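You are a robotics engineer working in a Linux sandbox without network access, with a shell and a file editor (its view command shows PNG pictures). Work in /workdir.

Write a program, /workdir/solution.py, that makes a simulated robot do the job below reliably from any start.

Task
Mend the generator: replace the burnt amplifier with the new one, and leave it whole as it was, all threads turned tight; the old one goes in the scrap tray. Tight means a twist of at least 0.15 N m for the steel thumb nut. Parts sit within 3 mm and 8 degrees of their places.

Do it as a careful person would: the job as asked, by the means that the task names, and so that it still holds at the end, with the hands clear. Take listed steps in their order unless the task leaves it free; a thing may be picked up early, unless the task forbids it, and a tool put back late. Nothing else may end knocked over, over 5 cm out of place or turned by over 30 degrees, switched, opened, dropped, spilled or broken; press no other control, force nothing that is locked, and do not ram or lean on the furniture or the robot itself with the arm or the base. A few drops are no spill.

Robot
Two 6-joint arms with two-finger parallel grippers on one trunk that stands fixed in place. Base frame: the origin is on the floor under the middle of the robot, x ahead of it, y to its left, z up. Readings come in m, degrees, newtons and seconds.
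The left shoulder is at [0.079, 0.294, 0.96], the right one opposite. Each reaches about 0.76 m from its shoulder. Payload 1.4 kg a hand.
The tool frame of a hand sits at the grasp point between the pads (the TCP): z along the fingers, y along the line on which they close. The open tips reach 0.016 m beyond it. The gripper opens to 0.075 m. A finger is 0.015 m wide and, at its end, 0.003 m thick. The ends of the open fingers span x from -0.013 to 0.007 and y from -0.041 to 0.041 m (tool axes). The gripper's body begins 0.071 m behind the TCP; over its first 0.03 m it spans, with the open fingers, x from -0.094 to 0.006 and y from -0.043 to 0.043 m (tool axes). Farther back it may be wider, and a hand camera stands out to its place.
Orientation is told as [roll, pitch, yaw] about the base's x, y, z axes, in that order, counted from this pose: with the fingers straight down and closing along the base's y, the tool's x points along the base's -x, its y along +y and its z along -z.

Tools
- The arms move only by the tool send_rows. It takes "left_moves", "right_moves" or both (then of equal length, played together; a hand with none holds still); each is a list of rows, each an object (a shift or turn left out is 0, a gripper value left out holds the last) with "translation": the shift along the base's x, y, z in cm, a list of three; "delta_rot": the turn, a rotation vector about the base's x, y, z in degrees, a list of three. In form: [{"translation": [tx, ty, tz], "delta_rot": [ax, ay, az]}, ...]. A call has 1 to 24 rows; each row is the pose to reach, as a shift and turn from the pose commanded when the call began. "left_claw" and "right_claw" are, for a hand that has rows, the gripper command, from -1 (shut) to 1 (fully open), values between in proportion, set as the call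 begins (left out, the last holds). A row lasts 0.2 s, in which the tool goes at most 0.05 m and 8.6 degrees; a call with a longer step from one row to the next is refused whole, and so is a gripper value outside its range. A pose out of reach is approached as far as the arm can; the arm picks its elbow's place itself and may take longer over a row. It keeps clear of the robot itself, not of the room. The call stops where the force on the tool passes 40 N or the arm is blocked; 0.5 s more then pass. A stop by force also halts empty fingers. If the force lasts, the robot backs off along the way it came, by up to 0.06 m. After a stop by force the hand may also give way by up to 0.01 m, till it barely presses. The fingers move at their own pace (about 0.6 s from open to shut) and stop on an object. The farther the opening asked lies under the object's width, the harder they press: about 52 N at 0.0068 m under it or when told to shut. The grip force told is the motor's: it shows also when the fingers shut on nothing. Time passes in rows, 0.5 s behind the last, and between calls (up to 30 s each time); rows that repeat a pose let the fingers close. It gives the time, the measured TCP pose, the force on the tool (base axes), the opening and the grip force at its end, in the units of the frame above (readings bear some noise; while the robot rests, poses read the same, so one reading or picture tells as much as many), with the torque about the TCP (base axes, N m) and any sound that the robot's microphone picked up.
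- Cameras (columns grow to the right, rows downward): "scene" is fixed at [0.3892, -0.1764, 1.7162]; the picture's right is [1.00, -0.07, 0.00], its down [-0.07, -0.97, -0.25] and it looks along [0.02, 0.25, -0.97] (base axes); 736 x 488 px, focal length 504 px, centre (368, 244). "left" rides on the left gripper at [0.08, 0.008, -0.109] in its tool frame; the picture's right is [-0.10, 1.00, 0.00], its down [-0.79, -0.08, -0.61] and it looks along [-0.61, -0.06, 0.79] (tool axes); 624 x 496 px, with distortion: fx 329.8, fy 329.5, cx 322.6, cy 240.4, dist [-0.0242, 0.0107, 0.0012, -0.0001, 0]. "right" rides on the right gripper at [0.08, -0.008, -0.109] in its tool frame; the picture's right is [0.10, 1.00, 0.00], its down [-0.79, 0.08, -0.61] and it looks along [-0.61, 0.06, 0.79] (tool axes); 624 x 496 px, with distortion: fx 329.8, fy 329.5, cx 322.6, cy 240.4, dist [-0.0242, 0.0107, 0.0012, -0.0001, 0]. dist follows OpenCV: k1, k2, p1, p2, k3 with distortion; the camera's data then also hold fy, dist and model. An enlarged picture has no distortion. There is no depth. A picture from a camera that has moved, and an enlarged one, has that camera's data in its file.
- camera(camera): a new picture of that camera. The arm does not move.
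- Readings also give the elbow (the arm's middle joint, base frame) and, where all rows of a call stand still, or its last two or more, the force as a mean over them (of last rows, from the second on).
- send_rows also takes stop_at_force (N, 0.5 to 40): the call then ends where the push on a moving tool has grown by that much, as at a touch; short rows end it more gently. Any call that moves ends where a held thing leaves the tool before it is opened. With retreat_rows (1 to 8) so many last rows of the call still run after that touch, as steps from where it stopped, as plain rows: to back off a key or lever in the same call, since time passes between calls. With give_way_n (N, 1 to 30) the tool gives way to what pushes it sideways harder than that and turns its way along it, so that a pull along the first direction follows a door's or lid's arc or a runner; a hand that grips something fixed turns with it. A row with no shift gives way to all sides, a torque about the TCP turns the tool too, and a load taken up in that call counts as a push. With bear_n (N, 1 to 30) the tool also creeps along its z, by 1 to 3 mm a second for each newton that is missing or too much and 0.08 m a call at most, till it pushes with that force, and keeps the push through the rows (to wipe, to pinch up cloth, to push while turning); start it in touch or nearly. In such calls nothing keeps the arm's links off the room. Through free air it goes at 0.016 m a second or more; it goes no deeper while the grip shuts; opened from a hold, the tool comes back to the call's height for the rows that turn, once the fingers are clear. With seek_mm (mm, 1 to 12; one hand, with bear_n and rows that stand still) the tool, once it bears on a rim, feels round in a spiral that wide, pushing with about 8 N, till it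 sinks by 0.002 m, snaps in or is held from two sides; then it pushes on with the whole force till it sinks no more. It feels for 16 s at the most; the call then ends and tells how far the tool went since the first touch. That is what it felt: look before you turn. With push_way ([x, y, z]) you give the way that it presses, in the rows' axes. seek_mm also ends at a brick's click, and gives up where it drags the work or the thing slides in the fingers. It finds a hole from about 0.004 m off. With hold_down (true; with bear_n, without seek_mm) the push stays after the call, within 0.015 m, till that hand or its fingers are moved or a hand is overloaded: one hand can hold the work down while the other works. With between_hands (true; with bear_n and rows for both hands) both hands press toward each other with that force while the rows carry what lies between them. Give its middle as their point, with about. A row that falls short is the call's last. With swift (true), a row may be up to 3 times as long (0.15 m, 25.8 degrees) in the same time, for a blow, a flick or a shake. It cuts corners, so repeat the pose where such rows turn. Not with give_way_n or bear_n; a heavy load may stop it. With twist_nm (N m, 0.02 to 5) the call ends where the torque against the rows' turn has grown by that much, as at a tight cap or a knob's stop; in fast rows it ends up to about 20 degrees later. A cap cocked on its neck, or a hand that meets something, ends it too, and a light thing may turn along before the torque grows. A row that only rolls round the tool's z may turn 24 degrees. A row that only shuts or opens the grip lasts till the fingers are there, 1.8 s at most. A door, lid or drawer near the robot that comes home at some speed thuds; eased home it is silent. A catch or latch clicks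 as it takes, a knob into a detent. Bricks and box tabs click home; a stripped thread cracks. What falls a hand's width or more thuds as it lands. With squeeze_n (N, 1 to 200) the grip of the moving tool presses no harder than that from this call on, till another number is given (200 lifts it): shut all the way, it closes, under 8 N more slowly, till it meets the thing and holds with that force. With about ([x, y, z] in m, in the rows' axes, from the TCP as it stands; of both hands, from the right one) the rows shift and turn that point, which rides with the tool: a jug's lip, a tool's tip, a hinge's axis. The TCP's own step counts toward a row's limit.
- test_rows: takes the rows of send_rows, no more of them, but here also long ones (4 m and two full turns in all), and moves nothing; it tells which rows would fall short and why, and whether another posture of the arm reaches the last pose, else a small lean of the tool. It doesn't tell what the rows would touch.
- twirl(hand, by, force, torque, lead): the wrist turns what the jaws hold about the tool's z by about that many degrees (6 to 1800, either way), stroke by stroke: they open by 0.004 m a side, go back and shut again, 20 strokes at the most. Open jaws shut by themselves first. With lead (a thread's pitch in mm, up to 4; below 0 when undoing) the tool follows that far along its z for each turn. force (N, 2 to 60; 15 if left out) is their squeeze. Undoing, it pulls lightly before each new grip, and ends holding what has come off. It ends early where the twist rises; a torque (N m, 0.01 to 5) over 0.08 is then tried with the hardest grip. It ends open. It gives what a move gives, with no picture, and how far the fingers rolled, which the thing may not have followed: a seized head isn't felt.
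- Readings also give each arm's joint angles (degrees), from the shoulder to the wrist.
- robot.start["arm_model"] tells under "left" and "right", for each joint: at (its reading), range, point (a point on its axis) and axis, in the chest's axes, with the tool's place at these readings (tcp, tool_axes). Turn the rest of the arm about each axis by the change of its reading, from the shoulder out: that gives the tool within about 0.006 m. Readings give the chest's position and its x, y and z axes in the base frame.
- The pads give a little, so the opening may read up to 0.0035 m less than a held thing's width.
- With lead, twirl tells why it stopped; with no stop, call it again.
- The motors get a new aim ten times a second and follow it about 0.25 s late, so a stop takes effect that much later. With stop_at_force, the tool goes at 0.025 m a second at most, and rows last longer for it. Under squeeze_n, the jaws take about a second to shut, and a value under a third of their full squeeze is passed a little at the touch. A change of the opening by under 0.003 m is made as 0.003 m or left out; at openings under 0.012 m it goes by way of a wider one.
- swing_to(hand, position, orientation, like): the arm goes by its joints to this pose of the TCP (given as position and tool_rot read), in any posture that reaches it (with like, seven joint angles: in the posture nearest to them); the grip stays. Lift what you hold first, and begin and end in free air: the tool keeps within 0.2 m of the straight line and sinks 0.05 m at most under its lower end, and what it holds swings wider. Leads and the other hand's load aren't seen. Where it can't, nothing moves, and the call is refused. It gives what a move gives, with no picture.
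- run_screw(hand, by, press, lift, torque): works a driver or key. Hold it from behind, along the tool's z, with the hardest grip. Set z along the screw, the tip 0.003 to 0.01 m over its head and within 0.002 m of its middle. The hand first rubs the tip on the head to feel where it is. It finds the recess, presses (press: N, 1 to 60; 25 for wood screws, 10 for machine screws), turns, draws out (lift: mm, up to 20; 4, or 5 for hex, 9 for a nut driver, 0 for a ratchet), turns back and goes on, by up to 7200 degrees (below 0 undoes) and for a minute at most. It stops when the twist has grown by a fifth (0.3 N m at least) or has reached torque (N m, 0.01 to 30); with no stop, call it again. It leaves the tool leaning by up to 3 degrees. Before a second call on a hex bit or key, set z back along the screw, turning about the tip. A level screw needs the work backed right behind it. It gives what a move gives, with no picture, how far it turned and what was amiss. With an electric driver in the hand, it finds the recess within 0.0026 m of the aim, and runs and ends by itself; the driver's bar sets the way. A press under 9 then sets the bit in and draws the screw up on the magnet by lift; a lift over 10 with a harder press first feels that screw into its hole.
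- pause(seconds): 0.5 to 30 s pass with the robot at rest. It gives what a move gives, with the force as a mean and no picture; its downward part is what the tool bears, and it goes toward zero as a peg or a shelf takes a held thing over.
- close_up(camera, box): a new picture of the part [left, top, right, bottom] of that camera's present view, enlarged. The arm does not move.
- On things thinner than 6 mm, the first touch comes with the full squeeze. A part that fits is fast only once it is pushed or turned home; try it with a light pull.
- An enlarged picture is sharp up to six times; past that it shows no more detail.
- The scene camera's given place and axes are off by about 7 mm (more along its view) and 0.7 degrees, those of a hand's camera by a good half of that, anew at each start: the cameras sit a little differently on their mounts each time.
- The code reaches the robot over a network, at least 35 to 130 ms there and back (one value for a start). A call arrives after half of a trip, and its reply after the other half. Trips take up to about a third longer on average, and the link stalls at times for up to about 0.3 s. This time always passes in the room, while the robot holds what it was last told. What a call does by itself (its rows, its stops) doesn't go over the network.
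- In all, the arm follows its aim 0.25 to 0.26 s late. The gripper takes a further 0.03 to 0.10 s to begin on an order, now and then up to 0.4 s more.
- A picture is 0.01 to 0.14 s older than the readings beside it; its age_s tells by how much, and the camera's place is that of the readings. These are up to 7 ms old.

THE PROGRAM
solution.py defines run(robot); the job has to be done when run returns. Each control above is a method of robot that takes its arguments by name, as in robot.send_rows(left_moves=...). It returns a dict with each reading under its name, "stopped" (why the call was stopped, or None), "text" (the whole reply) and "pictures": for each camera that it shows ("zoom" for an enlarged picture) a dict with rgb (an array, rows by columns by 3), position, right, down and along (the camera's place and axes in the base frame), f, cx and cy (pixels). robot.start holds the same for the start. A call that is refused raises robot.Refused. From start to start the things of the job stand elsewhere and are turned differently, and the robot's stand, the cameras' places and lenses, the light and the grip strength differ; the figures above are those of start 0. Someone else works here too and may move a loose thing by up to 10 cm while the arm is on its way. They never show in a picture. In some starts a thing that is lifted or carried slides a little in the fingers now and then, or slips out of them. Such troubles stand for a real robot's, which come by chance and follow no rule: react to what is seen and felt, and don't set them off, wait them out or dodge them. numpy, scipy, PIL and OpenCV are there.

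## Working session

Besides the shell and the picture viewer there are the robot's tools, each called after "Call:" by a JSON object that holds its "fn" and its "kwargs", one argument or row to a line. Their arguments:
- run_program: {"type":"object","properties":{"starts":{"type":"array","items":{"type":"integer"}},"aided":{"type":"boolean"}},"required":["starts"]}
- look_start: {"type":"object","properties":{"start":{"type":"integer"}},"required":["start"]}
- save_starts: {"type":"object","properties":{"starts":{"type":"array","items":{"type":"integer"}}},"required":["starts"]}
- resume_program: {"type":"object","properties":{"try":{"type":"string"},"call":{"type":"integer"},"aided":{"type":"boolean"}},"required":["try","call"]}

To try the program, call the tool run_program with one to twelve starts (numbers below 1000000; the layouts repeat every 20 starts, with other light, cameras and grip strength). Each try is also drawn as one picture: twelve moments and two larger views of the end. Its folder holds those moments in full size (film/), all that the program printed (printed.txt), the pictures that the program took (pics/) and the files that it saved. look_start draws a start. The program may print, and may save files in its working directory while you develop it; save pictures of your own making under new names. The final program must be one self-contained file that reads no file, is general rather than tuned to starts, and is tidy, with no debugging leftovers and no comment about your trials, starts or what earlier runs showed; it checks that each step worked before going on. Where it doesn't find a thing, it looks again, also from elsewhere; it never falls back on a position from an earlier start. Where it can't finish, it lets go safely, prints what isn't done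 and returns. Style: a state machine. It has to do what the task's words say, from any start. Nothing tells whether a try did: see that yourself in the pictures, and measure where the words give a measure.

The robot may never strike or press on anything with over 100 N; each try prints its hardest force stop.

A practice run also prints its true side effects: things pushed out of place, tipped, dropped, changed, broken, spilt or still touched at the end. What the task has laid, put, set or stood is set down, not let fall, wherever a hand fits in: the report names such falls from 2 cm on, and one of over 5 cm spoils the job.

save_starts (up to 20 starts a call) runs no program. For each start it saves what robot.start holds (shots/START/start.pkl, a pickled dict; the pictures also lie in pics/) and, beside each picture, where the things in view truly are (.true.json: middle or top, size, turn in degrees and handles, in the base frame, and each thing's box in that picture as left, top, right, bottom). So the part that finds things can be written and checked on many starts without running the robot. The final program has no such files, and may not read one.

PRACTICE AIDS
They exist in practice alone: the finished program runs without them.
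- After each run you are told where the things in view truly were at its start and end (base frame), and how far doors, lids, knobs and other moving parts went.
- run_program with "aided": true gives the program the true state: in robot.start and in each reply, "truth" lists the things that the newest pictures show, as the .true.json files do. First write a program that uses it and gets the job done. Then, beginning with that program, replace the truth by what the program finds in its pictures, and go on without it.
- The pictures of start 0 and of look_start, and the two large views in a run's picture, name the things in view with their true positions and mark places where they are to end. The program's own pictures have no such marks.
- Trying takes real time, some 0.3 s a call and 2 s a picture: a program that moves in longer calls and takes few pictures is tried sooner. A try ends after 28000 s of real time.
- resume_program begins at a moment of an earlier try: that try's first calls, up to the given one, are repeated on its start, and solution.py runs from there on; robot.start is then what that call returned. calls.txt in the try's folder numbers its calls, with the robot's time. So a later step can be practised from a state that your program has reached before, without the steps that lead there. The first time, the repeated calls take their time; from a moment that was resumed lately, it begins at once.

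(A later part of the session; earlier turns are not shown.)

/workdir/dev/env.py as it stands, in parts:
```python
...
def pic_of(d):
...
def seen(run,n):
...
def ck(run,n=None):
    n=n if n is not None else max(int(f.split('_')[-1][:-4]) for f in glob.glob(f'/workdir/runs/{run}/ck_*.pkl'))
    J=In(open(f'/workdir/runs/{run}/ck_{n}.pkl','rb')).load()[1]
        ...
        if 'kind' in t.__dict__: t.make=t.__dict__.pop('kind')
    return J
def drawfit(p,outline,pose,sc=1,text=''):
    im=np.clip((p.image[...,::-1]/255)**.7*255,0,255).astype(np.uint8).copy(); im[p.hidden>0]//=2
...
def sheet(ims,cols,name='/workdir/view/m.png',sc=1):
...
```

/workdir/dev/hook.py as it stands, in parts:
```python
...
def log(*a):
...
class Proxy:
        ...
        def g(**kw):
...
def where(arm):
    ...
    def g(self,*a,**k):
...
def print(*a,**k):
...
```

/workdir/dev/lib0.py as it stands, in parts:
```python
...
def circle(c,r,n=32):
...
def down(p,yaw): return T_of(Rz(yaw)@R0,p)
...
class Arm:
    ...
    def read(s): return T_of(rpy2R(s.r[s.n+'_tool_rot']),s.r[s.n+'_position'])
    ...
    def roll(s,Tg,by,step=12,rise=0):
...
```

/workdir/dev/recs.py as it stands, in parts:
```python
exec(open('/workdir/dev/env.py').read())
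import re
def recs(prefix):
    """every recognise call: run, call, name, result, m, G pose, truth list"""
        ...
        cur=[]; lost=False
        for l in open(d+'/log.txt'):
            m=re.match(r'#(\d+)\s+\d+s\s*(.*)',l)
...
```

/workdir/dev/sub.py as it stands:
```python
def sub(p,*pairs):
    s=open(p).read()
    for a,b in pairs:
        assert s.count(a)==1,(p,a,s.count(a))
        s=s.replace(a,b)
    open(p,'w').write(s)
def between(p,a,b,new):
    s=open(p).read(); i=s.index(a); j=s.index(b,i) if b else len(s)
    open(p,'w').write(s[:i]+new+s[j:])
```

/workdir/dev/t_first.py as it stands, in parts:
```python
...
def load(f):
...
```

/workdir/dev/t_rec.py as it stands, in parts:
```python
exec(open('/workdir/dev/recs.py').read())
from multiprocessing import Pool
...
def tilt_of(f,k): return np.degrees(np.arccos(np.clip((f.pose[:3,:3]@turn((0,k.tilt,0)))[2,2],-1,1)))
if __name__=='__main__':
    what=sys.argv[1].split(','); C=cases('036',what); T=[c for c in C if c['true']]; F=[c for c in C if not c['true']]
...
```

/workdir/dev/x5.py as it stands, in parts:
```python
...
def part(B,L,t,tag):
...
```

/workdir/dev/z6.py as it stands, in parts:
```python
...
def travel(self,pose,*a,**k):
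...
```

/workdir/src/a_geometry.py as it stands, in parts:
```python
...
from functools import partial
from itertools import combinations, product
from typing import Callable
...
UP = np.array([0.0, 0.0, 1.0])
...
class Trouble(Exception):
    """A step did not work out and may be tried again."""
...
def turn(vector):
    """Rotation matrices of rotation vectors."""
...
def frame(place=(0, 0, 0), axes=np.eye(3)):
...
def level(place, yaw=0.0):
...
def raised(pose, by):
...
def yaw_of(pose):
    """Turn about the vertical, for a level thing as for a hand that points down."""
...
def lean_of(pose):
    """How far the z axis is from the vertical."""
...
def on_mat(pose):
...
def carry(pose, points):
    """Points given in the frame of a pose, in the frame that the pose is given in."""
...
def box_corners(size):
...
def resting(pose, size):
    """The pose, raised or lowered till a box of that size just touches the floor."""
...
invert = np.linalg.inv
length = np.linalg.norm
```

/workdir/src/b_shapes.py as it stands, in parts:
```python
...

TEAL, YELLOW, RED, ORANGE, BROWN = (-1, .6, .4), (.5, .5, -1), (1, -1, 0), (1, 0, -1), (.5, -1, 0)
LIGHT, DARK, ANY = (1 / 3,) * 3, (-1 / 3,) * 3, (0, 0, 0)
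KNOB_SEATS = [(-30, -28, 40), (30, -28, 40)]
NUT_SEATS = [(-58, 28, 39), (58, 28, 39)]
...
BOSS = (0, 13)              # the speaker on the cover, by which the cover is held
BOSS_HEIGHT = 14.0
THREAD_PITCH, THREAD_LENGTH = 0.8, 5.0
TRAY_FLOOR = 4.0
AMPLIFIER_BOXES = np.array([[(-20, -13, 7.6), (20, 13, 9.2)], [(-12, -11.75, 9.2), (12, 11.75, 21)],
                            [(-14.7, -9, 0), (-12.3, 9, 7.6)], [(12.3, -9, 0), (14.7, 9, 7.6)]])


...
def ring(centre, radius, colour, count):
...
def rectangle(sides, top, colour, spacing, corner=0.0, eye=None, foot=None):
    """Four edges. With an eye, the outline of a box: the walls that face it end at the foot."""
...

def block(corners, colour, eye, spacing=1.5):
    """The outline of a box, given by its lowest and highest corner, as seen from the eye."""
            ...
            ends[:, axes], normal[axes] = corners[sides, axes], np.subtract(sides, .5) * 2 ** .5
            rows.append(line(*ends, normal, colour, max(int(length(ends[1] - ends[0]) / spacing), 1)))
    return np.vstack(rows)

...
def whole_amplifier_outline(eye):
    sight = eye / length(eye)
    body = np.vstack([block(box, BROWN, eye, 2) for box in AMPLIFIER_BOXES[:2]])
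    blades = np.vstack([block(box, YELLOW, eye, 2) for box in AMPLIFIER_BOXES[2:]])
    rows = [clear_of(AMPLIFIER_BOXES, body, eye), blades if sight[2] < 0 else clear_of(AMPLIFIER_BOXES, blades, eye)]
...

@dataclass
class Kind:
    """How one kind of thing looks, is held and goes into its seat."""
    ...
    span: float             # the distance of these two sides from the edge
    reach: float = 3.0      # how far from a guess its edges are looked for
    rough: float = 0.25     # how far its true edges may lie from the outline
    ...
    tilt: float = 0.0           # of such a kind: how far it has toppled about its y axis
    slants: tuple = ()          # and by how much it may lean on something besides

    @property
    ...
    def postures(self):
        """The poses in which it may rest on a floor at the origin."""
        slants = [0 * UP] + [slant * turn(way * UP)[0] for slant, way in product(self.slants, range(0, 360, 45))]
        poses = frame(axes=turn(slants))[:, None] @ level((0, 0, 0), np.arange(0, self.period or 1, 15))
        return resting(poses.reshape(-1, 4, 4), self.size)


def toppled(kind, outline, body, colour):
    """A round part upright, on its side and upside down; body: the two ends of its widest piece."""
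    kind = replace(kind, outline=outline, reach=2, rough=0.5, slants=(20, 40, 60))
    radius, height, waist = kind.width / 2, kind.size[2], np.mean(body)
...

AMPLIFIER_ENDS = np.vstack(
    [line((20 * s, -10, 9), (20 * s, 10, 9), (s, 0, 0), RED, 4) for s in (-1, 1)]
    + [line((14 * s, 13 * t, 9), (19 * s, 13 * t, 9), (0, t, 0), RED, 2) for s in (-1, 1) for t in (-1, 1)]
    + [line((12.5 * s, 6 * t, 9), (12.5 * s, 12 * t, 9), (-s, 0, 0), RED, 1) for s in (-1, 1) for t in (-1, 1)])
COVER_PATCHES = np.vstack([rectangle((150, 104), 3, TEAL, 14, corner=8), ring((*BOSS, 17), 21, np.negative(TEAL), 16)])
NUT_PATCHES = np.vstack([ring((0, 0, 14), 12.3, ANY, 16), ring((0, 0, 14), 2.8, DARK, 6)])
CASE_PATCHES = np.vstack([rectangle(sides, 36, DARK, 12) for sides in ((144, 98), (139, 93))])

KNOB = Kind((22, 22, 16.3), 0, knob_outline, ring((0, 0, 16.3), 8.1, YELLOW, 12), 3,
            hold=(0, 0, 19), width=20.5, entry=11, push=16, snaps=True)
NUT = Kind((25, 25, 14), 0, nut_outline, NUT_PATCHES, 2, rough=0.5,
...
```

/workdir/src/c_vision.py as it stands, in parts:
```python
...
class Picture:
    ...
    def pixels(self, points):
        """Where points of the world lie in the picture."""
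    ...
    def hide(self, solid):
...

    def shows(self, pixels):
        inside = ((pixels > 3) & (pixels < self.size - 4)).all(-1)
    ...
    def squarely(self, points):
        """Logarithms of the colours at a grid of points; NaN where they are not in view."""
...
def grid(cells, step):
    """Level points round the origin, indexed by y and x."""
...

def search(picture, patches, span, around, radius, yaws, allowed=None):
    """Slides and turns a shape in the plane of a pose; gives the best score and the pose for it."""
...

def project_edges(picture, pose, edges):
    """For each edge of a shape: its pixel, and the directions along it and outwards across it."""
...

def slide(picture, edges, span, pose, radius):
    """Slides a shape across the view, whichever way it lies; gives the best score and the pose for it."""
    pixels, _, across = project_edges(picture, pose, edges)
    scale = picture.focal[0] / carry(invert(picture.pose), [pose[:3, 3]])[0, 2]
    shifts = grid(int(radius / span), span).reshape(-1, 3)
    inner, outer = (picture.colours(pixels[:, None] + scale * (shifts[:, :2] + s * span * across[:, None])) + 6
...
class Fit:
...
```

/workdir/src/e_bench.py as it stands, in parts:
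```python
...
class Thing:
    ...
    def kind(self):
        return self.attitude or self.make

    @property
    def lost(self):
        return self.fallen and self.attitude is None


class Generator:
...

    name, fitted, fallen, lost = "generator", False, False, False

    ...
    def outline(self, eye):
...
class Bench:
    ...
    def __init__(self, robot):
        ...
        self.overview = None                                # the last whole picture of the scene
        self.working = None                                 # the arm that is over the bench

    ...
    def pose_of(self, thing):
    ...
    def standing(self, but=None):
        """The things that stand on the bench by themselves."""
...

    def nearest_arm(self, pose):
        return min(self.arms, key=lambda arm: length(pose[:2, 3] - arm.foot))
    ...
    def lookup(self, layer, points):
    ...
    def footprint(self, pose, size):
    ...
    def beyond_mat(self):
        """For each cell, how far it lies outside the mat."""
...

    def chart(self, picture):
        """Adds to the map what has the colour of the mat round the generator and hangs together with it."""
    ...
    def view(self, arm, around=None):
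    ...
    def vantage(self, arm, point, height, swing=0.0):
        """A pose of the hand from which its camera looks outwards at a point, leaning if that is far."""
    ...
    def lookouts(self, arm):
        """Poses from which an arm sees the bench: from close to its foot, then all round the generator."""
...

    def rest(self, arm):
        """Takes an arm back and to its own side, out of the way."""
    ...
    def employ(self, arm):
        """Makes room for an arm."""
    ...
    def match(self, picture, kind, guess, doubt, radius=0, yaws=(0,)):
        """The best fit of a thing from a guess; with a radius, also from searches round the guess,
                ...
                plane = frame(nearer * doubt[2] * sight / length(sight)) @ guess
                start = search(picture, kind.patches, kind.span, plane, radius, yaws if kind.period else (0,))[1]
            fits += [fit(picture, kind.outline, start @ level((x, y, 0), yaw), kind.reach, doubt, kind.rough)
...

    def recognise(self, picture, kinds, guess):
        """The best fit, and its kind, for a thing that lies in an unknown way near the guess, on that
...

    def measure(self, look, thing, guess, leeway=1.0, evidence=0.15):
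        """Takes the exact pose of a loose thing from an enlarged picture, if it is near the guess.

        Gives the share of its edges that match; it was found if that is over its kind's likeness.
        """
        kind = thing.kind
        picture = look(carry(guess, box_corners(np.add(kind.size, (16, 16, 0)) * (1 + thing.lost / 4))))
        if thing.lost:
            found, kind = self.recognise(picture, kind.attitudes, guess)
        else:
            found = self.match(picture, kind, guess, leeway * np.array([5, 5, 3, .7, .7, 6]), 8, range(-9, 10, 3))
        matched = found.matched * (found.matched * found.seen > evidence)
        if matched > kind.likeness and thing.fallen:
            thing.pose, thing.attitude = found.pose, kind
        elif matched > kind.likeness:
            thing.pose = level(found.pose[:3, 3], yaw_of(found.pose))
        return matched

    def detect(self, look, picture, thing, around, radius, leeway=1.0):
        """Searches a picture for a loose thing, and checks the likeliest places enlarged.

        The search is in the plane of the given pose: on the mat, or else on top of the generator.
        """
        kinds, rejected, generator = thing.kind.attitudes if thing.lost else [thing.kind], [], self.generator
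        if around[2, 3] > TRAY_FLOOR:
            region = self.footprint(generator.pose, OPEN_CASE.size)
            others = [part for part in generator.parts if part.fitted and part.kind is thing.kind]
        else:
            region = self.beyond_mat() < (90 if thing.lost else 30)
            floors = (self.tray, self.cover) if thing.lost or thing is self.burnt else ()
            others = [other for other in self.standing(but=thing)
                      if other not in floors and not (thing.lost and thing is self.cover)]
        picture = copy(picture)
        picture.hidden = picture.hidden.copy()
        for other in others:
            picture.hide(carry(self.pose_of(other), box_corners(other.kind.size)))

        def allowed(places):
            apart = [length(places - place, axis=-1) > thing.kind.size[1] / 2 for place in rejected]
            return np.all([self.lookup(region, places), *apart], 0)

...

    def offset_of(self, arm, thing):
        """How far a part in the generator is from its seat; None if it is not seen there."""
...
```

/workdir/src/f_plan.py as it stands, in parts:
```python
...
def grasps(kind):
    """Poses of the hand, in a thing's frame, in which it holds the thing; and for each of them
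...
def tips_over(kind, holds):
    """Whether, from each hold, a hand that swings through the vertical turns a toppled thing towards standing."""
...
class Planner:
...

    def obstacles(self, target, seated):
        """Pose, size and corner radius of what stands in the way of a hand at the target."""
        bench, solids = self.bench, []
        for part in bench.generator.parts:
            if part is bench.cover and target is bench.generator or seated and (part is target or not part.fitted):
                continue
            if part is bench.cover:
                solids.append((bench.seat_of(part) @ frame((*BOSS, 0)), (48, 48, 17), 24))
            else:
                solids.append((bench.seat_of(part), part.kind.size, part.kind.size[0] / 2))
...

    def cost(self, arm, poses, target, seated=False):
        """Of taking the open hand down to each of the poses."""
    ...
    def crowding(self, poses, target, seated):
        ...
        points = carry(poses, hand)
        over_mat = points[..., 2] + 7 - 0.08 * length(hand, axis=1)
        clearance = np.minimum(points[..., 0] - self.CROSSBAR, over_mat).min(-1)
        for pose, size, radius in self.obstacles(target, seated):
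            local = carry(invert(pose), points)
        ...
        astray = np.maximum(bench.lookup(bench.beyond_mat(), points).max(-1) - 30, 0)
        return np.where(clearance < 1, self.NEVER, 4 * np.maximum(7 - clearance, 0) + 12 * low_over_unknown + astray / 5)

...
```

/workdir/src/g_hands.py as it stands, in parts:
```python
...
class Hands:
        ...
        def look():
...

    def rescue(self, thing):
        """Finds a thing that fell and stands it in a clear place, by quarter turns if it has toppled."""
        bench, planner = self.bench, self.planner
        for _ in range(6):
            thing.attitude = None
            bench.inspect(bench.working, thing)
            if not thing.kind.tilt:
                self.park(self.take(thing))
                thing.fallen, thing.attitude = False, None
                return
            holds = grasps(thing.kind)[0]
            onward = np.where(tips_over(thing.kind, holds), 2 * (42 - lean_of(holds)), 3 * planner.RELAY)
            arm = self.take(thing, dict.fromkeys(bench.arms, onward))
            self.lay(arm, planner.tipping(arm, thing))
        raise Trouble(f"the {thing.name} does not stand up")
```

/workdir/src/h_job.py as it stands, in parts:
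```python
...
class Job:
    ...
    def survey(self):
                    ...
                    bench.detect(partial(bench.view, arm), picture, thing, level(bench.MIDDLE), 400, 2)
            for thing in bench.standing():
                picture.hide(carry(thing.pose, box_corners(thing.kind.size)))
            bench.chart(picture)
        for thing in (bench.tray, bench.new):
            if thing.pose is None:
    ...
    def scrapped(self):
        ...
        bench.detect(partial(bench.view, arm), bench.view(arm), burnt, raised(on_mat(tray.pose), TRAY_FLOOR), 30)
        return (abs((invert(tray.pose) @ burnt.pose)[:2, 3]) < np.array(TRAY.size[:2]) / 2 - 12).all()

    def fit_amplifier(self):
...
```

```bash
cd /workdir && python3 - <<'E'
exec(open('dev/sub.py').read())
# ---------------- shapes
sub('src/a_geometry.py',("from itertools import combinations, product","from heapq import merge\nfrom itertools import combinations, product"))
sub('src/b_shapes.py',
("(1, 0, -1), (.5, -1, 0)","(1, 0, -1), (.3, -1, 0)"),
("BOSS_HEIGHT = 14.0\n",""),
("TRAY_FLOOR = 4.0\n","TRAY_FLOOR, CASE_FLOOR, COVER_TOP, BOSS_TOP = 4.0, 10.0, 39.0, 53.0\n"),
("""[[(-20, -13, 7.6), (20, 13, 9.2)], [(-12, -11.75, 9.2), (12, 11.75, 21)],
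                            [(-14.7, -9, 0), (-12.3, 9, 7.6)], [(12.3, -9, 0), (14.7, 9, 7.6)]])
""","""[[(-20, -13, 7.4), (20, 13, 9.2)], [(-12, -11.75, 9.2), (12, 11.75, 21)],
                            [(-14, -9, 0), (-12, 9, 7.4)], [(12, -9, 0), (14, 9, 7.4)]])    # board, heat sink, blades
"""),
("def block(corners, colour, eye, spacing=1.5):","def block(corners, colour, eye):"),
("max(int(length(ends[1] - ends[0]) / spacing), 1)","round(length(ends[1] - ends[0]) / 2)"),
("block(box, BROWN, eye, 2)","block(box, BROWN, eye)"),("block(box, YELLOW, eye, 2)","block(box, YELLOW, eye)"),
('''@dataclass
class Kind:''','''def post(place, width, height):
    return (*place[:2], 0), (width, width, height), width / 2


def walls(x, y, height):
    return [piece for s in (-1, 1) for piece in (((s * (x / 2 - 2), 0, 0), (4, y, height), 0),
                                                 ((0, s * (y / 2 - 2), 0), (x, 4, height), 0))]


@dataclass
class Kind:'''),
('''    reach: float = 3.0 ''','''    solids: list            # place, size and corner radius of the pieces that a hand keeps clear of
    reach: float = 3.0 '''),
('''    slants: tuple = ()          # and by how much it may lean on something besides
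''','''    slants: tuple = ()          # by how much it may lean on something besides
    crosswise: "Kind" = None    # the same again, but taken by its other two sides
'''),
("np.arange(0, self.period or 1, 15))","np.arange(0, self.period or 1, 12))"),
('''        return resting(poses.reshape(-1, 4, 4), self.size)
''','''        return resting(poses.reshape(-1, 4, 4), self.size)

    def sketch(self, eye):
        """Edges that tell roughly how it lies, and the distance at which their two sides are compared."""
        return (self.patches, self.span) if self.size[0] > 50 else (self.outline(eye), 0.65 * self.reach)
'''))
between('src/b_shapes.py','def toppled(kind','AMPLIFIER_ENDS = np','''def toppled(kind, place, tilt, spin=0, **changes):
    """A kind that has been spun about its z axis, tilted about y, and has its old origin at that place."""
    pose = frame(place, turn((0, tilt, 0)) @ turn(spin * UP))
    return replace(kind, tilt=tilt, outline=partial(outline_at, pose, kind.outline), **changes)


def round_attitudes(kind, outline, body, colour):
    """A round part upright, on its side and upside down; body: the two ends of its widest piece."""
    kind = replace(kind, outline=outline, reach=2, rough=0.5, slants=(20, 40, 60))
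    radius, height, waist = kind.width / 2, kind.size[2], np.mean(body)
    side = toppled(kind, (-waist, 0, radius), 90, period=360, size=(2 * waist, *kind.size[:2]), slants=(),
                   yaws=(0, 90, 180, 270), slack=kind.width - np.ptp(body) + 3, span=3,
                   patches=rectangle((np.ptp(body) + 2, kind.width), radius, colour, 4))
    inverted = toppled(kind, (0, 0, height), 180, span=3, patches=ring((0, 0, height - waist), radius + 1, colour, 16))
    return kind, side, inverted


def amplifier_attitudes(kind):
    """An amplifier upright, on its long side and upside down. It is set up by the ends of its board."""
    kind = replace(kind, outline=whole_amplifier_outline, reach=3, rough=0.5, aliases=((0, 0, 0),), likeness=0.35,
                   slants=(25, 50), patches=rectangle((36, 24), 12, BROWN, 6), span=7)
    by_ends = replace(kind, width=40, slack=14, hold=(0, 0, 23))
    side = toppled(by_ends, (-8.3, 0, 13), 90, 90, period=360, size=(21, 40, 26),
                   patches=rectangle((16, 34), 13, BROWN, 6))
    inverted = toppled(by_ends, (0, 0, 21), 180, yaws=(90, 270))
    return (replace(kind, crosswise=replace(by_ends, yaws=(90, 270), hold=(0, 0, 20))), side,
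            replace(inverted, crosswise=replace(inverted, yaws=(0, 180), width=26, slack=5, tilt=0)))


''')
between('src/b_shapes.py','\nKNOB = Kind(',None,'''CASE_SOLIDS = [*walls(150, 104, 36), *(post(seat, 8, 53) for seat in KNOB_SEATS + NUT_SEATS),
               *(post(seat, 16, 22) for seat in KNOB_SEATS), *(((x, 16, 0), (6, 22, 17), 0) for x in (-13, 13))]

KNOB = Kind((22, 22, 16.3), 0, knob_outline, ring((0, 0, 16.3), 8.1, YELLOW, 12), 3, [post((0, 0), 22, 16.3)],
            hold=(0, 0, 19), width=20.5, entry=11, push=16, snaps=True)
NUT = Kind((25, 25, 14), 0, nut_outline, NUT_PATCHES, 2, [post((0, 0), 25, 14)], rough=0.5,
           hold=(0, 0, 19), width=23.8, entry=12, rest=THREAD_LENGTH, push=3)
COVER = Kind((150, 104, 17), 360, cover_outline, COVER_PATCHES, 7, [post(BOSS, 48, 14)], reach=6,
             hold=(*BOSS, 22), width=46.8, entry=15, play=1.5, push=3)
NEW_AMPLIFIER = Kind((40, 26, 21), 180, amplifier_outline, AMPLIFIER_ENDS, 3, [((0, 0, 0), (40, 26, 21), 0)],
                     reach=1.5, aliases=tuple((x, 0, 0) for x in (0, -2, 2, -4, 4)),
                     hold=(0, 0, 26.5), yaws=(0, 180), width=23.5,
                     entry=6.4, play=0.8, lead=0.6, push=17, snaps=True)
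BURNT_AMPLIFIER = replace(NEW_AMPLIFIER, outline=partial(amplifier_outline, board=DARK),
                          patches=rectangle((42, 28), 10, DARK, 6), span=5)
OPEN_CASE = Kind((150, 104, 57), 180, case_outline, CASE_PATCHES, 4, CASE_SOLIDS, reach=8,
                 hold=(*BOSS, 58), width=46.8)
TRAY = Kind((96, 86, 24), 180, tray_outline, rectangle((96, 86), 12, ORANGE, 12, corner=8), 10, walls(96, 86, 24),
            reach=8, rough=1, aliases=tuple(product((0, -9, 9), (0, -9, 9), (0, 90))), likeness=0.8)
KNOB.attitudes = round_attitudes(KNOB, whole_knob_outline, (0, 15), DARK)
NUT.attitudes = round_attitudes(NUT, whole_nut_outline, (4, 14), ANY)
COVER.attitudes = (replace(COVER, outline=whole_cover_outline, slants=(12, 24, 36)),)
NEW_AMPLIFIER.attitudes = BURNT_AMPLIFIER.attitudes = amplifier_attitudes(NEW_AMPLIFIER)

''')
# ---------------- vision
between('src/c_vision.py','def search(','def project_edges','''def search(picture, kind, around, radius, yaws, handicap=lambda places: 0):
    """Slides and turns a shape in the plane of a pose; yields scores and their poses, the best first."""
    patches, span, step = kind.patches, kind.span, kind.span / 2
    cells = int(radius / step)
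    border = int((length(patches[:, :2], axis=1).max() + span) / step) + 2
    planes = {z: picture.squarely(carry(around, grid(cells + border, step) + z * UP)) for z in set(patches[:, 2])}
    layers = {key: planes[key[0]] @ np.float32(key[1:]) if any(key[1:]) else planes[key[0]]
              for key in {(row[2], *row[9:]) for row in patches}}
    places = grid(cells, step)
    best, best_yaw = np.full(places.shape[:2], -np.inf), np.zeros(places.shape[:2])
    for yaw in yaws if kind.period else (0,):
        sides = [np.round((patches[:, :3] + s * span * patches[:, 3:6]) @ turn(yaw * UP).T / step)
                 .astype(int)[:, :2] + border for s in (-1, 1)]
        total = np.zeros(places.shape[:2], np.float32)
        for row, *pair in zip(patches, *sides):
            inner, outer = (layers[(row[2], *row[9:])][y:y + len(places), x:x + len(places)] for x, y in pair)
            contrast = inner - outer if row[9:].any() else length(inner - outer, axis=2)
            total += np.nan_to_num(np.tanh(2.5 * contrast), copy=False)
        best_yaw[total > best], best = yaw, np.maximum(best, total)
    scores = best / len(patches) - handicap(carry(around, places))
    while True:
        cell = np.unravel_index(scores.argmax(), scores.shape)
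        yield scores[cell], around @ level(places[cell], best_yaw[cell])
        scores[length(places - places[cell], axis=-1) < kind.size[1] / 2] = -np.inf


''')
sub('src/c_vision.py',('''def slide(picture, edges, span, pose, radius):
    """Slides a shape across the view, whichever way it lies; gives the best score and the pose for it."""
''','''def slide(picture, kind, pose):
    """Slides a shape across the view, whichever way it lies; gives the best score and the pose for it."""
    edges, span = kind.sketch(carry(invert(pose), [picture.pose[:3, 3]])[0])
'''),("grid(int(radius / span), span)","grid(11, span)"),
('''    def shows(self, pixels):''','''    def without(self, solids):
        picture = copy(self)
        picture.hidden = self.hidden.copy()
        for solid in solids:
            picture.hide(solid)
        return picture

    def shows(self, pixels):'''))
# ---------------- bench
sub('src/e_bench.py',('''        return self.attitude or self.make

    @property
    def lost(self):
        return self.fallen and self.attitude is None
''','''        return self.attitude or self.make
'''),
('name, fitted, fallen, lost = "generator", False, False, False','name, make, fitted, fallen = "generator", OPEN_CASE, False, False'),
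("start = search(picture, kind.patches, kind.span, plane, radius, yaws if kind.period else (0,))[1]","start = next(search(picture, kind, plane, radius, yaws))[1]"),
('''        self.working = None  ''','''        self.unsure = []                                    # places of unsure sightings that were acted on
        self.working = None  '''),
('''    def nearest_arm(self''','''    def box_of(self, thing):
        return carry(self.pose_of(thing), box_corners(thing.kind.size))

    def in_tray(self, thing):
        return (abs((invert(self.tray.pose) @ thing.pose)[:2, 3]) < np.array(TRAY.size[:2]) / 2 - 12).all()

    def nearest_arm(self'''),
('''    def chart(self, picture):''','''    def relief(self):
        """For each cell, the height of the floor on which a small thing would come to rest."""
        generator, closed = self.generator.pose, self.cover.fitted
        boss = length(self.cells - carry(generator, [(*BOSS, 0)]), axis=-1) < 20
        return np.select([boss & closed, self.footprint(generator, np.subtract(OPEN_CASE.size, 8))],
                         [BOSS_TOP, COVER_TOP if closed else CASE_FLOOR])

    def chart(self, picture):'''),
('''    def rest(self, arm):''','''    def views(self):
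        """Ways to look over the whole bench, one camera after the other; and the leeway that each needs."""
        yield self.scene, 2
        for arm in sorted(self.arms, key=lambda arm: -arm.looks):
            for pose in self.lookouts(arm):
                self.employ(arm)
                with suppress(Trouble):
                    arm.travel(pose, opening=70)
                yield partial(self.view, arm), 2 if arm.looks else 7
            self.rest(arm)
            yield self.scene, 2

    def rest(self, arm):'''))
between('src/e_bench.py','    def recognise(','    def offset_of(','''    def measure(self, look, thing, guess, leeway=1.0, evidence=0.15):
        """Takes the exact pose of a loose thing from an enlarged picture, if it is near the guess.

        Gives the share of its edges that match; it was found if that is over its kind's likeness.
        """
        kind = thing.kind
        picture = look(carry(guess, box_corners(np.add(kind.size, (16, 16, 0)))))
        found = self.match(picture, kind, guess, leeway * np.array([5, 5, 3, .7, .7, 6]), 8, range(-9, 10, 3))
        matched = found.matched * (found.matched * found.seen > evidence)
        if matched > kind.likeness:
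            thing.pose = found.pose if thing.fallen else level(found.pose[:3, 3], yaw_of(found.pose))
        return matched

    def suspects(self, kinds, floors, radius, count):
        """The likeliest poses for a thing of one of these kinds, the best first.

        A floor is a picture, a pose in whose plane it is searched, and a map of what speaks against each place.
        """
        searches = [search(picture, kind, around, radius, np.arange(-kind.period / 2, kind.period / 2 + 1, 6),
                           partial(self.lookup, handicap))
                    for kind, (picture, around, handicap) in product(kinds, floors)]
        places = []
        for score, guess in merge(*searches, key=lambda result: -result[0]):
            if score < 0.22 or len(places) == count:
                return
            if all(length(guess[:3, 3] - place) > kinds[0].size[1] / 2 for place in places):
                places.append(guess[:3, 3])
                yield guess

    def detect(self, look, picture, thing, around, radius, leeway=1.0):
        """Searches a picture for a thing that stands upright, and checks the likeliest places enlarged."""
        others = [other for other in self.standing(but=thing) if (thing, other) != (self.burnt, self.tray)]
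        floor = picture.without(map(self.box_of, others)), around, self.beyond_mat() > 30
        return any(self.measure(look, thing, guess, leeway, 0.4) > thing.kind.likeness
                   for guess in self.suspects([thing.kind], [floor], radius, 5))

    def find(self, thing):
        around = level(self.MIDDLE, 0 if thing.pose is None else yaw_of(thing.pose))
        if not any(self.detect(look, look(), thing, around, 400, leeway) for look, leeway in self.views()):
            raise Trouble(f"the {thing.name} is nowhere to be seen")

    def inspect(self, arm, thing):
        """Measures a loose thing from above; it may have been moved since it was last seen."""
        for swing in (0, 50):
            height = (85 if thing.kind.size[0] < 50 else 125) + swing
            arm.travel(self.vantage(arm, thing.pose[:3, 3], height, swing), opening=70)
            if self.detect(partial(self.view, arm), self.view(arm), thing, on_mat(thing.pose), 140):
                return
        if thing.kind.attitudes:
            thing.fallen = True
        else:
            self.find(thing)
        raise Trouble(f"the {thing.name} was not where it had been")

''')
s=open('src/e_bench.py').read().rstrip('\n')+'''

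    # ---- things that fell

    def recognise(self, picture, kinds, guess):
        """The best fit, and its kind, for a thing that lies in an unknown way near the guess."""
        starts = [(*slide(picture, kind, pose), kind) for kind in kinds for pose in frame(guess[:3, 3]) @ kind.postures()]
        starts.sort(key=lambda start: lean_of(start[1]) / 1000 - start[0])
        fits = [(self.match(picture, kind, pose, [10, 10, 6, 8, 8, 10]), kind) for _, pose, kind in starts[:20]]
        return max(fits, key=lambda pair: pair[0].certainty - lean_of(pair[0].pose) / 1000)

    def spot(self, look, thing, radius):
        """Searches a view for a thing that fell, and takes the most certain sighting if it is good enough.

        It is less likely where the mat never was bare, and where an unsure sighting has led to nothing.
        """
        kinds, relief, beyond = thing.make.attitudes, self.relief(), self.beyond_mat()
        small = [other for other in self.things if other is not thing and other.kind.size[0] < 50
                 and (other in self.standing() or other.fitted and other in self.generator.parts)]
        picture = look().without(map(self.box_of, small))
        handicap = 0.15 * ~(self.bare | self.footprint(self.tray.pose, TRAY.size) | (beyond > 0)) + (beyond > 90)
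        beside = picture.without([carry(self.generator.pose, box_corners((*OPEN_CASE.size[:2], COVER_TOP)))])
        if thing is self.cover:
            relief, beside, handicap = COVER_TOP * (relief > 0), picture, beyond > 90
        floors = [(picture if height else beside, raised(on_mat(thing.pose), height), handicap + 1.0 * (relief != height))
                  for height in np.unique(relief)]
        best = 0.13, None, None
        for guess in self.suspects(kinds, floors, radius, 7):
            zoom = look(carry(guess, box_corners(np.add(thing.make.size, (24, 24, 6)))))
            found, kind = self.recognise(zoom, kinds, guess)
            near = lambda poses: sum(length((pose - found.pose)[:2, 3]) < 12 for pose in poses)
            margin = found.certainty - kind.likeness - self.lookup(handicap, found.pose[:3, 3])
            margin -= near(map(self.pose_of, small)) + 0.08 * (margin < 0.3) * near(self.unsure)
            best = max(best, (margin, found.pose, kind), key=lambda sighting: sighting[0])
            if margin > 0.3:
                break
        if best[1] is not None:
            _, thing.pose, thing.attitude = best
        return best[1] is not None

    def seek(self, thing):
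        """Finds a thing that fell, and how it lies: from close by where it was lost or is seen from afar."""
        views = self.views()
        while True:
            for swing in (0, 50, -50):
                arm, aim = self.nearest_arm(thing.pose), thing.pose[:3, 3]
                self.employ(arm)
                with suppress(Trouble):
                    arm.travel(self.vantage(arm, aim, (115 if thing.make.size[0] < 50 else 155) + abs(swing), swing),
                               opening=70)
                if self.spot(partial(self.view, arm), thing, 160) and (swing or length(thing.pose[:2, 3] - aim[:2]) < 70):
                    return self.unsure.append(thing.pose)
            if not any(self.spot(look, thing, 400) for look, _ in views):
                raise Trouble(f"the {thing.name} is nowhere to be seen")


'''
open('src/e_bench.py','w').write(s)
# ---------------- planner
between('src/f_plan.py','    def obstacles(','    def cost(','''    def obstacles(self, target, seated):
        """Pose, size and corner radius of what stands in the way of a hand at the target."""
        bench = self.bench
        things = [part for part in bench.generator.parts if part.fitted] + ([] if seated else bench.standing())
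        return [(bench.pose_of(thing) @ frame(place), size, radius) for thing in things
                if thing is not target and (thing, target) != (bench.cover, bench.generator)
                for place, size, radius in thing.make.solids]

''')
sub('src/f_plan.py',('''        over_mat = points[..., 2] + 7 - 0.08 * length(hand, axis=1)
        clearance = np.minimum(points[..., 0] - self.CROSSBAR, over_mat).min(-1)
''','''        over_floor = points[..., 2] - bench.lookup(bench.relief(), points) + 7 - 0.08 * length(hand, axis=1)
        clearance = np.minimum(points[..., 0] - self.CROSSBAR, over_floor).min(-1)
'''))
between('src/g_hands.py','    def rescue(',None,'''    def rescue(self, thing):
        """Finds a thing that fell and stands it in a clear place, by quarter turns if it has toppled."""
        bench, planner = self.bench, self.planner
        for round_ in range(7):
            bench.seek(thing)
            upright = not thing.kind.tilt and lean_of(thing.pose) < 20 and thing.pose[2, 3] < 7
            clear = round_ > 0 or planner.elbow_room(thing, thing.pose) > 12
            if upright and clear or thing is bench.burnt and bench.in_tray(thing):
                thing.pose, thing.fallen, thing.attitude = on_mat(thing.pose), False, None
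                return
            try:
                planner.taking(thing, bench.arms)
            except Trouble:
                thing.attitude = thing.kind.crosswise or thing.kind
            if thing.kind.tilt:
                holds = grasps(thing.kind)[0]
                onward = np.where(tips_over(thing.kind, holds), 2 * (42 - lean_of(holds)), 3 * planner.RELAY)
                arm = self.take(thing, dict.fromkeys(bench.arms, onward))
                self.lay(arm, planner.tipping(arm, thing))
            else:
                self.park(self.take(thing))
            bench.unsure.clear()
        raise Trouble(f"the {thing.name} does not stand up")


''')
sub('src/h_job.py',("        return (abs((invert(tray.pose) @ burnt.pose)[:2, 3]) < np.array(TRAY.size[:2]) / 2 - 12).all()\n","        return bench.in_tray(burnt)\n"),
('''            for thing in bench.standing():
                picture.hide(carry(thing.pose, box_corners(thing.kind.size)))
            bench.chart(picture)
''','''            bench.chart(picture.without(map(bench.box_of, bench.standing())))
'''))
E
sh dev/mk.sh; awk 'length>120{print FILENAME":"FNR": "length}' src/*.py; diff <(sed -n '/def detect/,/def find/p' old/src_033/e_bench.py) /dev/null | head -40
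```

```text
src/e_bench.py:315: 122
src/e_bench.py:333: 122
src/e_bench.py:359: 122
src/f_plan.py:61: 121
1,32d0
<     def detect(self, look, picture, thing, around, radius, leeway=1.0):
<         """Searches a picture for a loose thing, and checks the likeliest places enlarged.
< 
<         The search is in the plane of the given pose: on the mat, or else on top of the generator.
<         """
<         kind, rejected, generator = thing.kind, [], self.generator
<         if around[2, 3] > TRAY_FLOOR:
<             region = self.footprint(generator.pose, OPEN_CASE.size)
<             others = [part for part in generator.parts if part.fitted and part.kind is kind]
<         else:
<             region = self.beyond_mat() < 30
<             others = [other for other in self.standing(but=thing) if (other, thing) != (self.tray, self.burnt)]
<         picture = copy(picture)
<         picture.hidden = picture.hidden.copy()
<         for other in others:
<             picture.hide(carry(self.pose_of(other), box_corners(other.kind.size)))
< 
<         def allowed(places):
<             apart = [length(places - place, axis=-1) > kind.size[1] / 2 for place in rejected]
<             return np.all([self.lookup(region, places), *apart], 0)
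< 
<         yaws = np.arange(-kind.period / 2, kind.period / 2, 6) if kind.period else [0]
<         while len(rejected) < 5:
<             score, guess = search(picture, kind.patches, kind.span, around, radius, yaws, allowed)
<             if score < 0.22:
<                 break
<             if self.measure(look, thing, guess, leeway, 0.4):
<                 return True
<             rejected.append(guess[:3, 3])
<         return False
< 
<     def find(self, thing):
```

```bash
cd /workdir && python3 - <<'E'
exec(open('dev/sub.py').read())
sub('src/e_bench.py',
("""        starts = [(*slide(picture, kind, pose), kind) for kind in kinds for pose in frame(guess[:3, 3]) @ kind.postures()]
""","""        starts = [(*slide(picture, kind, frame(guess[:3, 3]) @ pose), kind)
                  for kind in kinds for pose in kind.postures()]
"""),
("""        floors = [(picture if height else beside, raised(on_mat(thing.pose), height), handicap + 1.0 * (relief != height))
                  for height in np.unique(relief)]
""","""        floors = [(picture if z else beside, raised(on_mat(thing.pose), z), handicap + 1.0 * (relief != z))
                  for z in np.unique(relief)]
"""),
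("""        views = self.views()
        while True:""","""        views, height = self.views(), 115 if thing.make.size[0] < 50 else 155
        while True:"""),
("""                    arm.travel(self.vantage(arm, aim, (115 if thing.make.size[0] < 50 else 155) + abs(swing), swing),
                               opening=70)
                if self.spot(partial(self.view, arm), thing, 160) and (swing or length(thing.pose[:2, 3] - aim[:2]) < 70):
                    return self.unsure.append(thing.pose)
""","""                    arm.travel(self.vantage(arm, aim, height + abs(swing), swing), opening=70)
                seen = self.spot(partial(self.view, arm), thing, 160)
                if seen and (swing or length(thing.pose[:2, 3] - aim[:2]) < 70):
                    self.sightings.append(thing.pose)
                    return
"""),
("self.unsure = []                                    # places of unsure sightings that were acted on","self.sightings = []                                 # of a fallen thing, as long as they led to nothing"),
("near(self.unsure)","near(self.sightings)"))
sub('src/g_hands.py',("bench.unsure.clear()","bench.sightings.clear()"))
sub('src/f_plan.py',("        return np.where(clearance < 1, self.NEVER, 4 * np.maximum(7 - clearance, 0) + 12 * low_over_unknown + astray / 5)","        costs = 4 * np.maximum(7 - clearance, 0) + 12 * low_over_unknown + astray / 5\n        return np.where(clearance < 1, self.NEVER, costs)"))
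sub('dev/env.py',("    return J\n","    J.bench.__dict__.setdefault('sightings',[])\n    return J\n"))
E
cat > dev/t_sus.py <<'E'
exec(open('/workdir/dev/recs.py').read())
from multiprocessing import Pool
def jobs():
    out=[]
    for d in sorted(glob.glob('/workdir/runs/036*')):
        run=os.path.basename(d); L=open(d+'/log.txt').read().split('\n'); cks=sorted(int(f.split('_')[-1][:-4]) for f in glob.glob(d+'/ck_*.pkl'))
        wh=sorted(int(os.path.basename(f)[:4]) for f in glob.glob(d+'/seen/*whole.pkl')); done=set()
        for i,l in enumerate(L):
            m=re.match(r'#(\d+)\s+\d+s\s*free (.*) fallen True',l)
            if not m or m[2] in done: continue
            done.add(m[2]); n=int(m[1]); t=next((x for x in L[i:] if 'TRUTH '+m[2] in x),None); w=next((x for x in wh if x>n),None)
            if t and w: out.append((run,max(c for c in cks if c<=n),w,m[2],eval(t[t.index('['):])))
    return out
class Stop(Exception): pass
def one(j):
    run,c,w,name,truth=j; J=ck(run,c); b=J.bench; t=next(x for x in b.things if x.name==name)
    tag,d,_,around,_,G=pickle.load(open(f'/workdir/runs/{run}/seen/{w:04d}_whole.pkl','rb')); p=pic_of(d)
    t.grip=None; t.fallen=True; t.fitted=False; t.pose=around
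    known=[b.pose_of(o)[:3,3] for o in b.things if o is not t and o.make is t.make and b.pose_of(o) is not None]
    W=[(carry(G,np.array([x[0]],float))[0],x) for x in truth]; W=[x for x in W if all(length((x[0]-k)[:2])>20 for k in known)]
    if not W: return f'{run[-2:]} {name}: no truth'
    W,tr=W[0]; gs=[]; t0=time.process_time()
    def rec(pic,kinds,g): gs.append(g); return Fit(g,0,0,0),kinds[0]
    b.recognise=rec; b.spot(lambda *a:p,t,160)
    ds=[length((g[:3,3]-W)[:2]) for g in gs]; lim=24 if t.make is not COVER else 50
    r=next((i for i,x in enumerate(ds) if x<lim),None); inview=bool(p.shows(p.pixels(W[None]))[0])
    return f'{run[-2:]} {name[:12]:12} rank {r} of {len(gs)} inview {inview} dist {length((W-around[:3,3])[:2]):.0f} {tr} z{gs[r][2,3] if r is not None else ""} {time.process_time()-t0:.0f}s'
if __name__=='__main__':
    with Pool(2) as P: R=P.map(one,jobs())
    print(len(R),sum('rank 0' in r for r in R)); print('\n'.join(r for r in R if 'rank 0' not in r))
E
export OMP_NUM_THREADS=1 OPENBLAS_NUM_THREADS=1; time python3 dev/t_sus.py
```

```text
64 39
66 left nut     rank None of 7 inview True dist 25 ([17, 109, 7], 18, 180) z 3s
67 volume knob  rank 1 of 7 inview True dist 34 ([31, -12, 47], 0, 0) z39.0 1s
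67 right nut    rank 5 of 7 inview True dist 70 ([145, 33, 7], 169, 0) z0.0 3s
67 burnt amplif rank 2 of 7 inview True dist 23 ([94, 41, 13], -47, 95) z0.0 0s
68 volume knob  rank 1 of 7 inview True dist 44 ([35, 11, 50], 217, 90) z39.0 1s
69 volume knob  rank 1 of 7 inview True dist 10 ([13, -81, 8], 8, 180) z0.0 1s
69 left nut     rank None of 7 inview True dist 17 ([7, 96, 7], 106, 180) z 3s
69 right nut    rank None of 7 inview True dist 73 ([-65, 91, 7], 13, 180) z 3s
69 cover        rank 1 of 7 inview True dist 21 ([-34, 61, 39], 0, 39) z0.0 0s
70 right nut    rank None of 7 inview True dist 179 ([161, -148, 13], -84, 90) z 3s
71 left nut     rank 6 of 7 inview True dist 46 ([-41, 52, 46], 191, 0) z39.0 3s
72 left nut     rank 6 of 7 inview True dist 48 ([-23, 111, 7], 67, 180) z0.0 3s
72 right nut    rank 2 of 7 inview True dist 160 ([193, -26, 10], 53, 30) z0.0 3s
72 burnt amplif rank None of 7 inview False dist 91 ([-16, -31, 31], 215, 121) z 0s
73 left nut     rank 3 of 7 inview True dist 53 ([-91, -39, 7], 158, 0) z0.0 3s
73 right nut    rank 4 of 7 inview True dist 27 ([96, 26, 7], 4, 180) z0.0 3s
74 right nut    rank 5 of 7 inview True dist 50 ([77, 26, 46], 171, 0) z39.0 3s
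74 burnt amplif rank 6 of 7 inview True dist 80 ([2, 43, 29], 192, 48) z10.0 0s
75 left nut     rank 1 of 7 inview True dist 37 ([-60, 1, 46], 180, 0) z39.0 3s
75 right nut    rank None of 7 inview True dist 68 ([148, -14, 7], -59, 180) z 3s
76 left nut     rank None of 7 inview True dist 16 ([-25, 88, 7], 153, 180) z 3s
76 right nut    rank 3 of 7 inview True dist 40 ([61, 50, 49], 156, 31) z39.0 3s
76 burnt amplif rank 3 of 7 inview True dist 41 ([-33, 13, 22], 174, 0) z10.0 0s
77 right nut    rank 6 of 7 inview True dist 39 ([59, -12, 46], 173, 0) z39.0 3s
77 burnt amplif rank None of 7 inview True dist 90 ([-43, 8, 24], 165, 170) z 0s
real	0m42.307s
user	1m17.743s
sys	0m0.920s
```

```bash
cd /workdir && cat > /tmp/a.py <<'E'
exec(open("/workdir/dev/t_sus.py").read().split("\nif __name__")[0])
J_=[j for j in jobs() if (j[0][-2:],j[3]) in (('66','left nut'),('69','right nut'),('70','right nut'),('75','right nut'),('71','left nut'),('77','right nut'))]
ims=[]
for run,c,w,name,truth in J_:
    J=ck(run,c); b=J.bench; t=next(x for x in b.things if x.name==name)
    tag,d,_,around,_,G=pickle.load(open(f'/workdir/runs/{run}/seen/{w:04d}_whole.pkl','rb')); p=pic_of(d)
    t.grip=None; t.fallen=True; t.fitted=False; t.pose=around; gs=[]
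    def rec(pic,kinds,g): gs.append(g); return Fit(g,0,0,0),kinds[0]
    b.recognise=rec; b.spot(lambda *a:p,t,160); im=drawfit(p,None,None,1,run[-2:])
    for i,g in enumerate(gs): u=p.pixels(carry(g,[(0,0,10)]))[0].astype(int); cv2.circle(im,tuple(u),20,(0,0,255),1); cv2.putText(im,str(i),tuple(u+14),0,.6,(0,255,255),2)
    ims.append(im)
sheet(ims,3,sc=.75)
E
python3 /tmp/a.py
```

```text
(no output)
```

View /workdir/view/m.png

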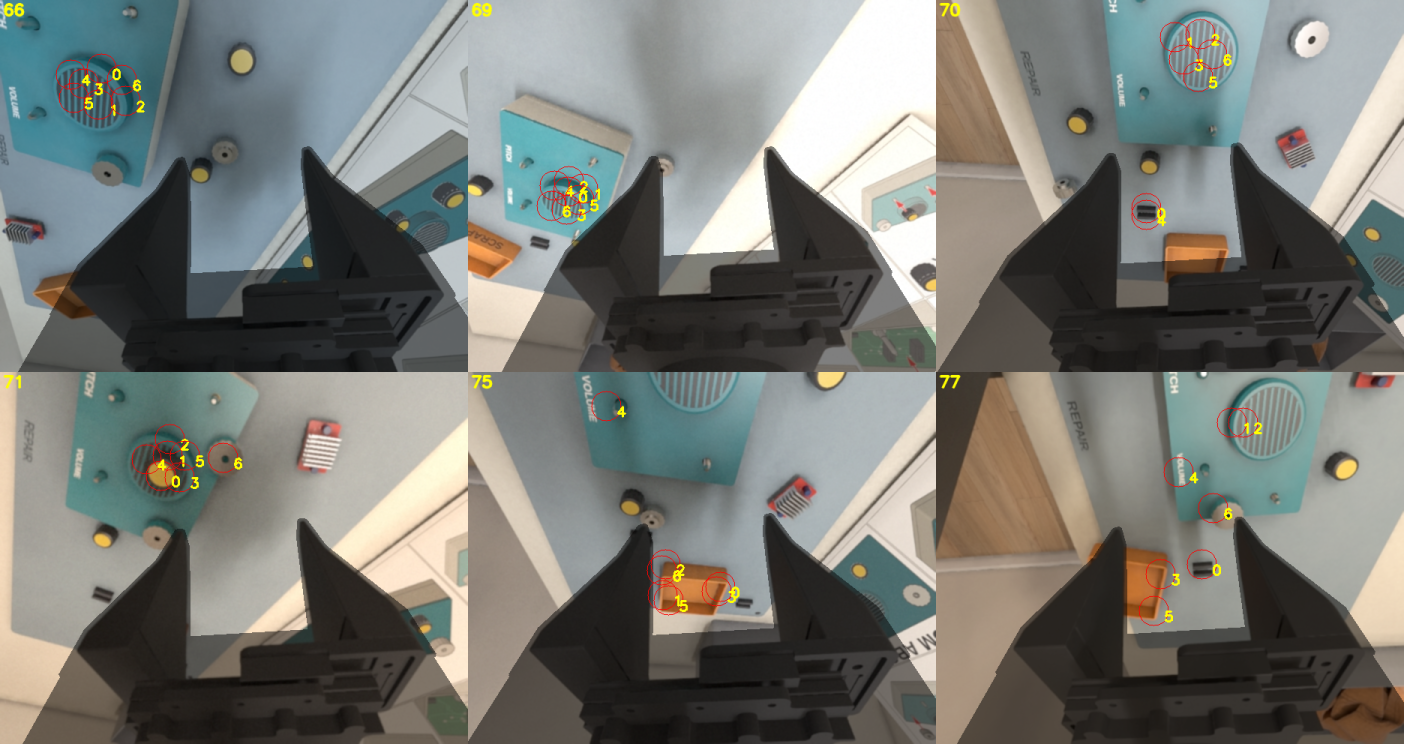

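```bash
cd /workdir && python3 - <<'E'
exec(open('dev/sub.py').read())
sub('src/c_vision.py',("""        total = np.zeros(places.shape[:2], np.float32)
        for row, *pair in zip(patches, *sides):
            inner, outer = (layers[(row[2], *row[9:])][y:y + len(places), x:x + len(places)] for x, y in pair)
            contrast = inner - outer if row[9:].any() else length(inner - outer, axis=2)
""","""        total = np.zeros(places.shape[:2], np.float32)
        for row, *cells in zip(patches, *sides, np.roll(sides[1], 1, 0)):
            inner, outer, beside = (layers[(row[2], *row[9:])][y:y + len(places), x:x + len(places)] for x, y in cells)
            contrast = inner - outer if row[9:].any() else length(inner - outer, axis=2) - length(outer - beside, axis=2)
"""))
sub('src/b_shapes.py',('''def round_attitudes(kind, outline, body, colour):''','''def round_attitudes(kind, outline, body, colour, underside):'''),
("""    inverted = toppled(kind, (0, 0, height), 180, span=3, patches=ring((0, 0, height - waist), radius + 1, colour, 16))
    return kind, side, inverted
""","""    return kind, side, toppled(kind, (0, 0, height), 180, patches=underside)
"""),
("(0, 15), DARK)","(0, 15), DARK, ring((0, 0, 9), 11.25, DARK, 16))"),
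("(4, 14), ANY)","(4, 14), ANY, NUT_UNDERSIDE)"),
("CASE_PATCHES = ","NUT_UNDERSIDE = np.vstack([ring((0, 0, 7), 13, ANY, 14), ring((0, 0, 14), 2.8, DARK, 8)])\nCASE_PATCHES = "))
sub('src/e_bench.py',("self.footprint(self.tray.pose, TRAY.size) |","self.footprint(self.tray.pose, (66, 56)) |"))
E
export OMP_NUM_THREADS=1 OPENBLAS_NUM_THREADS=1; time python3 dev/t_sus.py
```

```text
64 40
66 left nut     rank 6 of 7 inview True dist 25 ([17, 109, 7], 18, 180) z0.0 6s
67 volume knob  rank 1 of 7 inview True dist 34 ([31, -12, 47], 0, 0) z39.0 1s
67 right nut    rank 5 of 7 inview True dist 70 ([145, 33, 7], 169, 0) z0.0 6s
67 burnt amplif rank 2 of 7 inview True dist 23 ([94, 41, 13], -47, 95) z0.0 0s
68 volume knob  rank 1 of 7 inview True dist 44 ([35, 11, 50], 217, 90) z39.0 1s
69 volume knob  rank 1 of 7 inview True dist 10 ([13, -81, 8], 8, 180) z0.0 1s
69 left nut     rank None of 7 inview True dist 17 ([7, 96, 7], 106, 180) z 6s
69 right nut    rank 5 of 7 inview True dist 73 ([-65, 91, 7], 13, 180) z0.0 5s
69 cover        rank 1 of 7 inview True dist 21 ([-34, 61, 39], 0, 39) z0.0 0s
70 right nut    rank None of 7 inview True dist 179 ([161, -148, 13], -84, 90) z 5s
71 left nut     rank 3 of 7 inview True dist 46 ([-41, 52, 46], 191, 0) z39.0 6s
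72 left nut     rank 2 of 7 inview True dist 48 ([-23, 111, 7], 67, 180) z0.0 6s
72 right nut    rank 2 of 7 inview True dist 160 ([193, -26, 10], 53, 30) z0.0 6s
72 burnt amplif rank None of 7 inview False dist 91 ([-16, -31, 31], 215, 121) z 0s
73 left nut     rank 1 of 7 inview True dist 53 ([-91, -39, 7], 158, 0) z0.0 6s
73 right nut    rank 5 of 7 inview True dist 27 ([96, 26, 7], 4, 180) z0.0 6s
74 right nut    rank 2 of 7 inview True dist 50 ([77, 26, 46], 171, 0) z39.0 6s
74 burnt amplif rank 4 of 7 inview True dist 80 ([2, 43, 29], 192, 48) z10.0 0s
75 right nut    rank None of 7 inview True dist 68 ([148, -14, 7], -59, 180) z 5s
76 left nut     rank None of 7 inview True dist 16 ([-25, 88, 7], 153, 180) z 5s
76 right nut    rank 4 of 7 inview True dist 40 ([61, 50, 49], 156, 31) z39.0 6s
76 burnt amplif rank 3 of 7 inview True dist 41 ([-33, 13, 22], 174, 0) z10.0 0s
77 right nut    rank 4 of 7 inview True dist 39 ([59, -12, 46], 173, 0) z39.0 5s
77 burnt amplif rank None of 7 inview True dist 90 ([-43, 8, 24], 165, 170) z 0s
real	1m10.823s
user	2m10.733s
sys	0m1.382s
```

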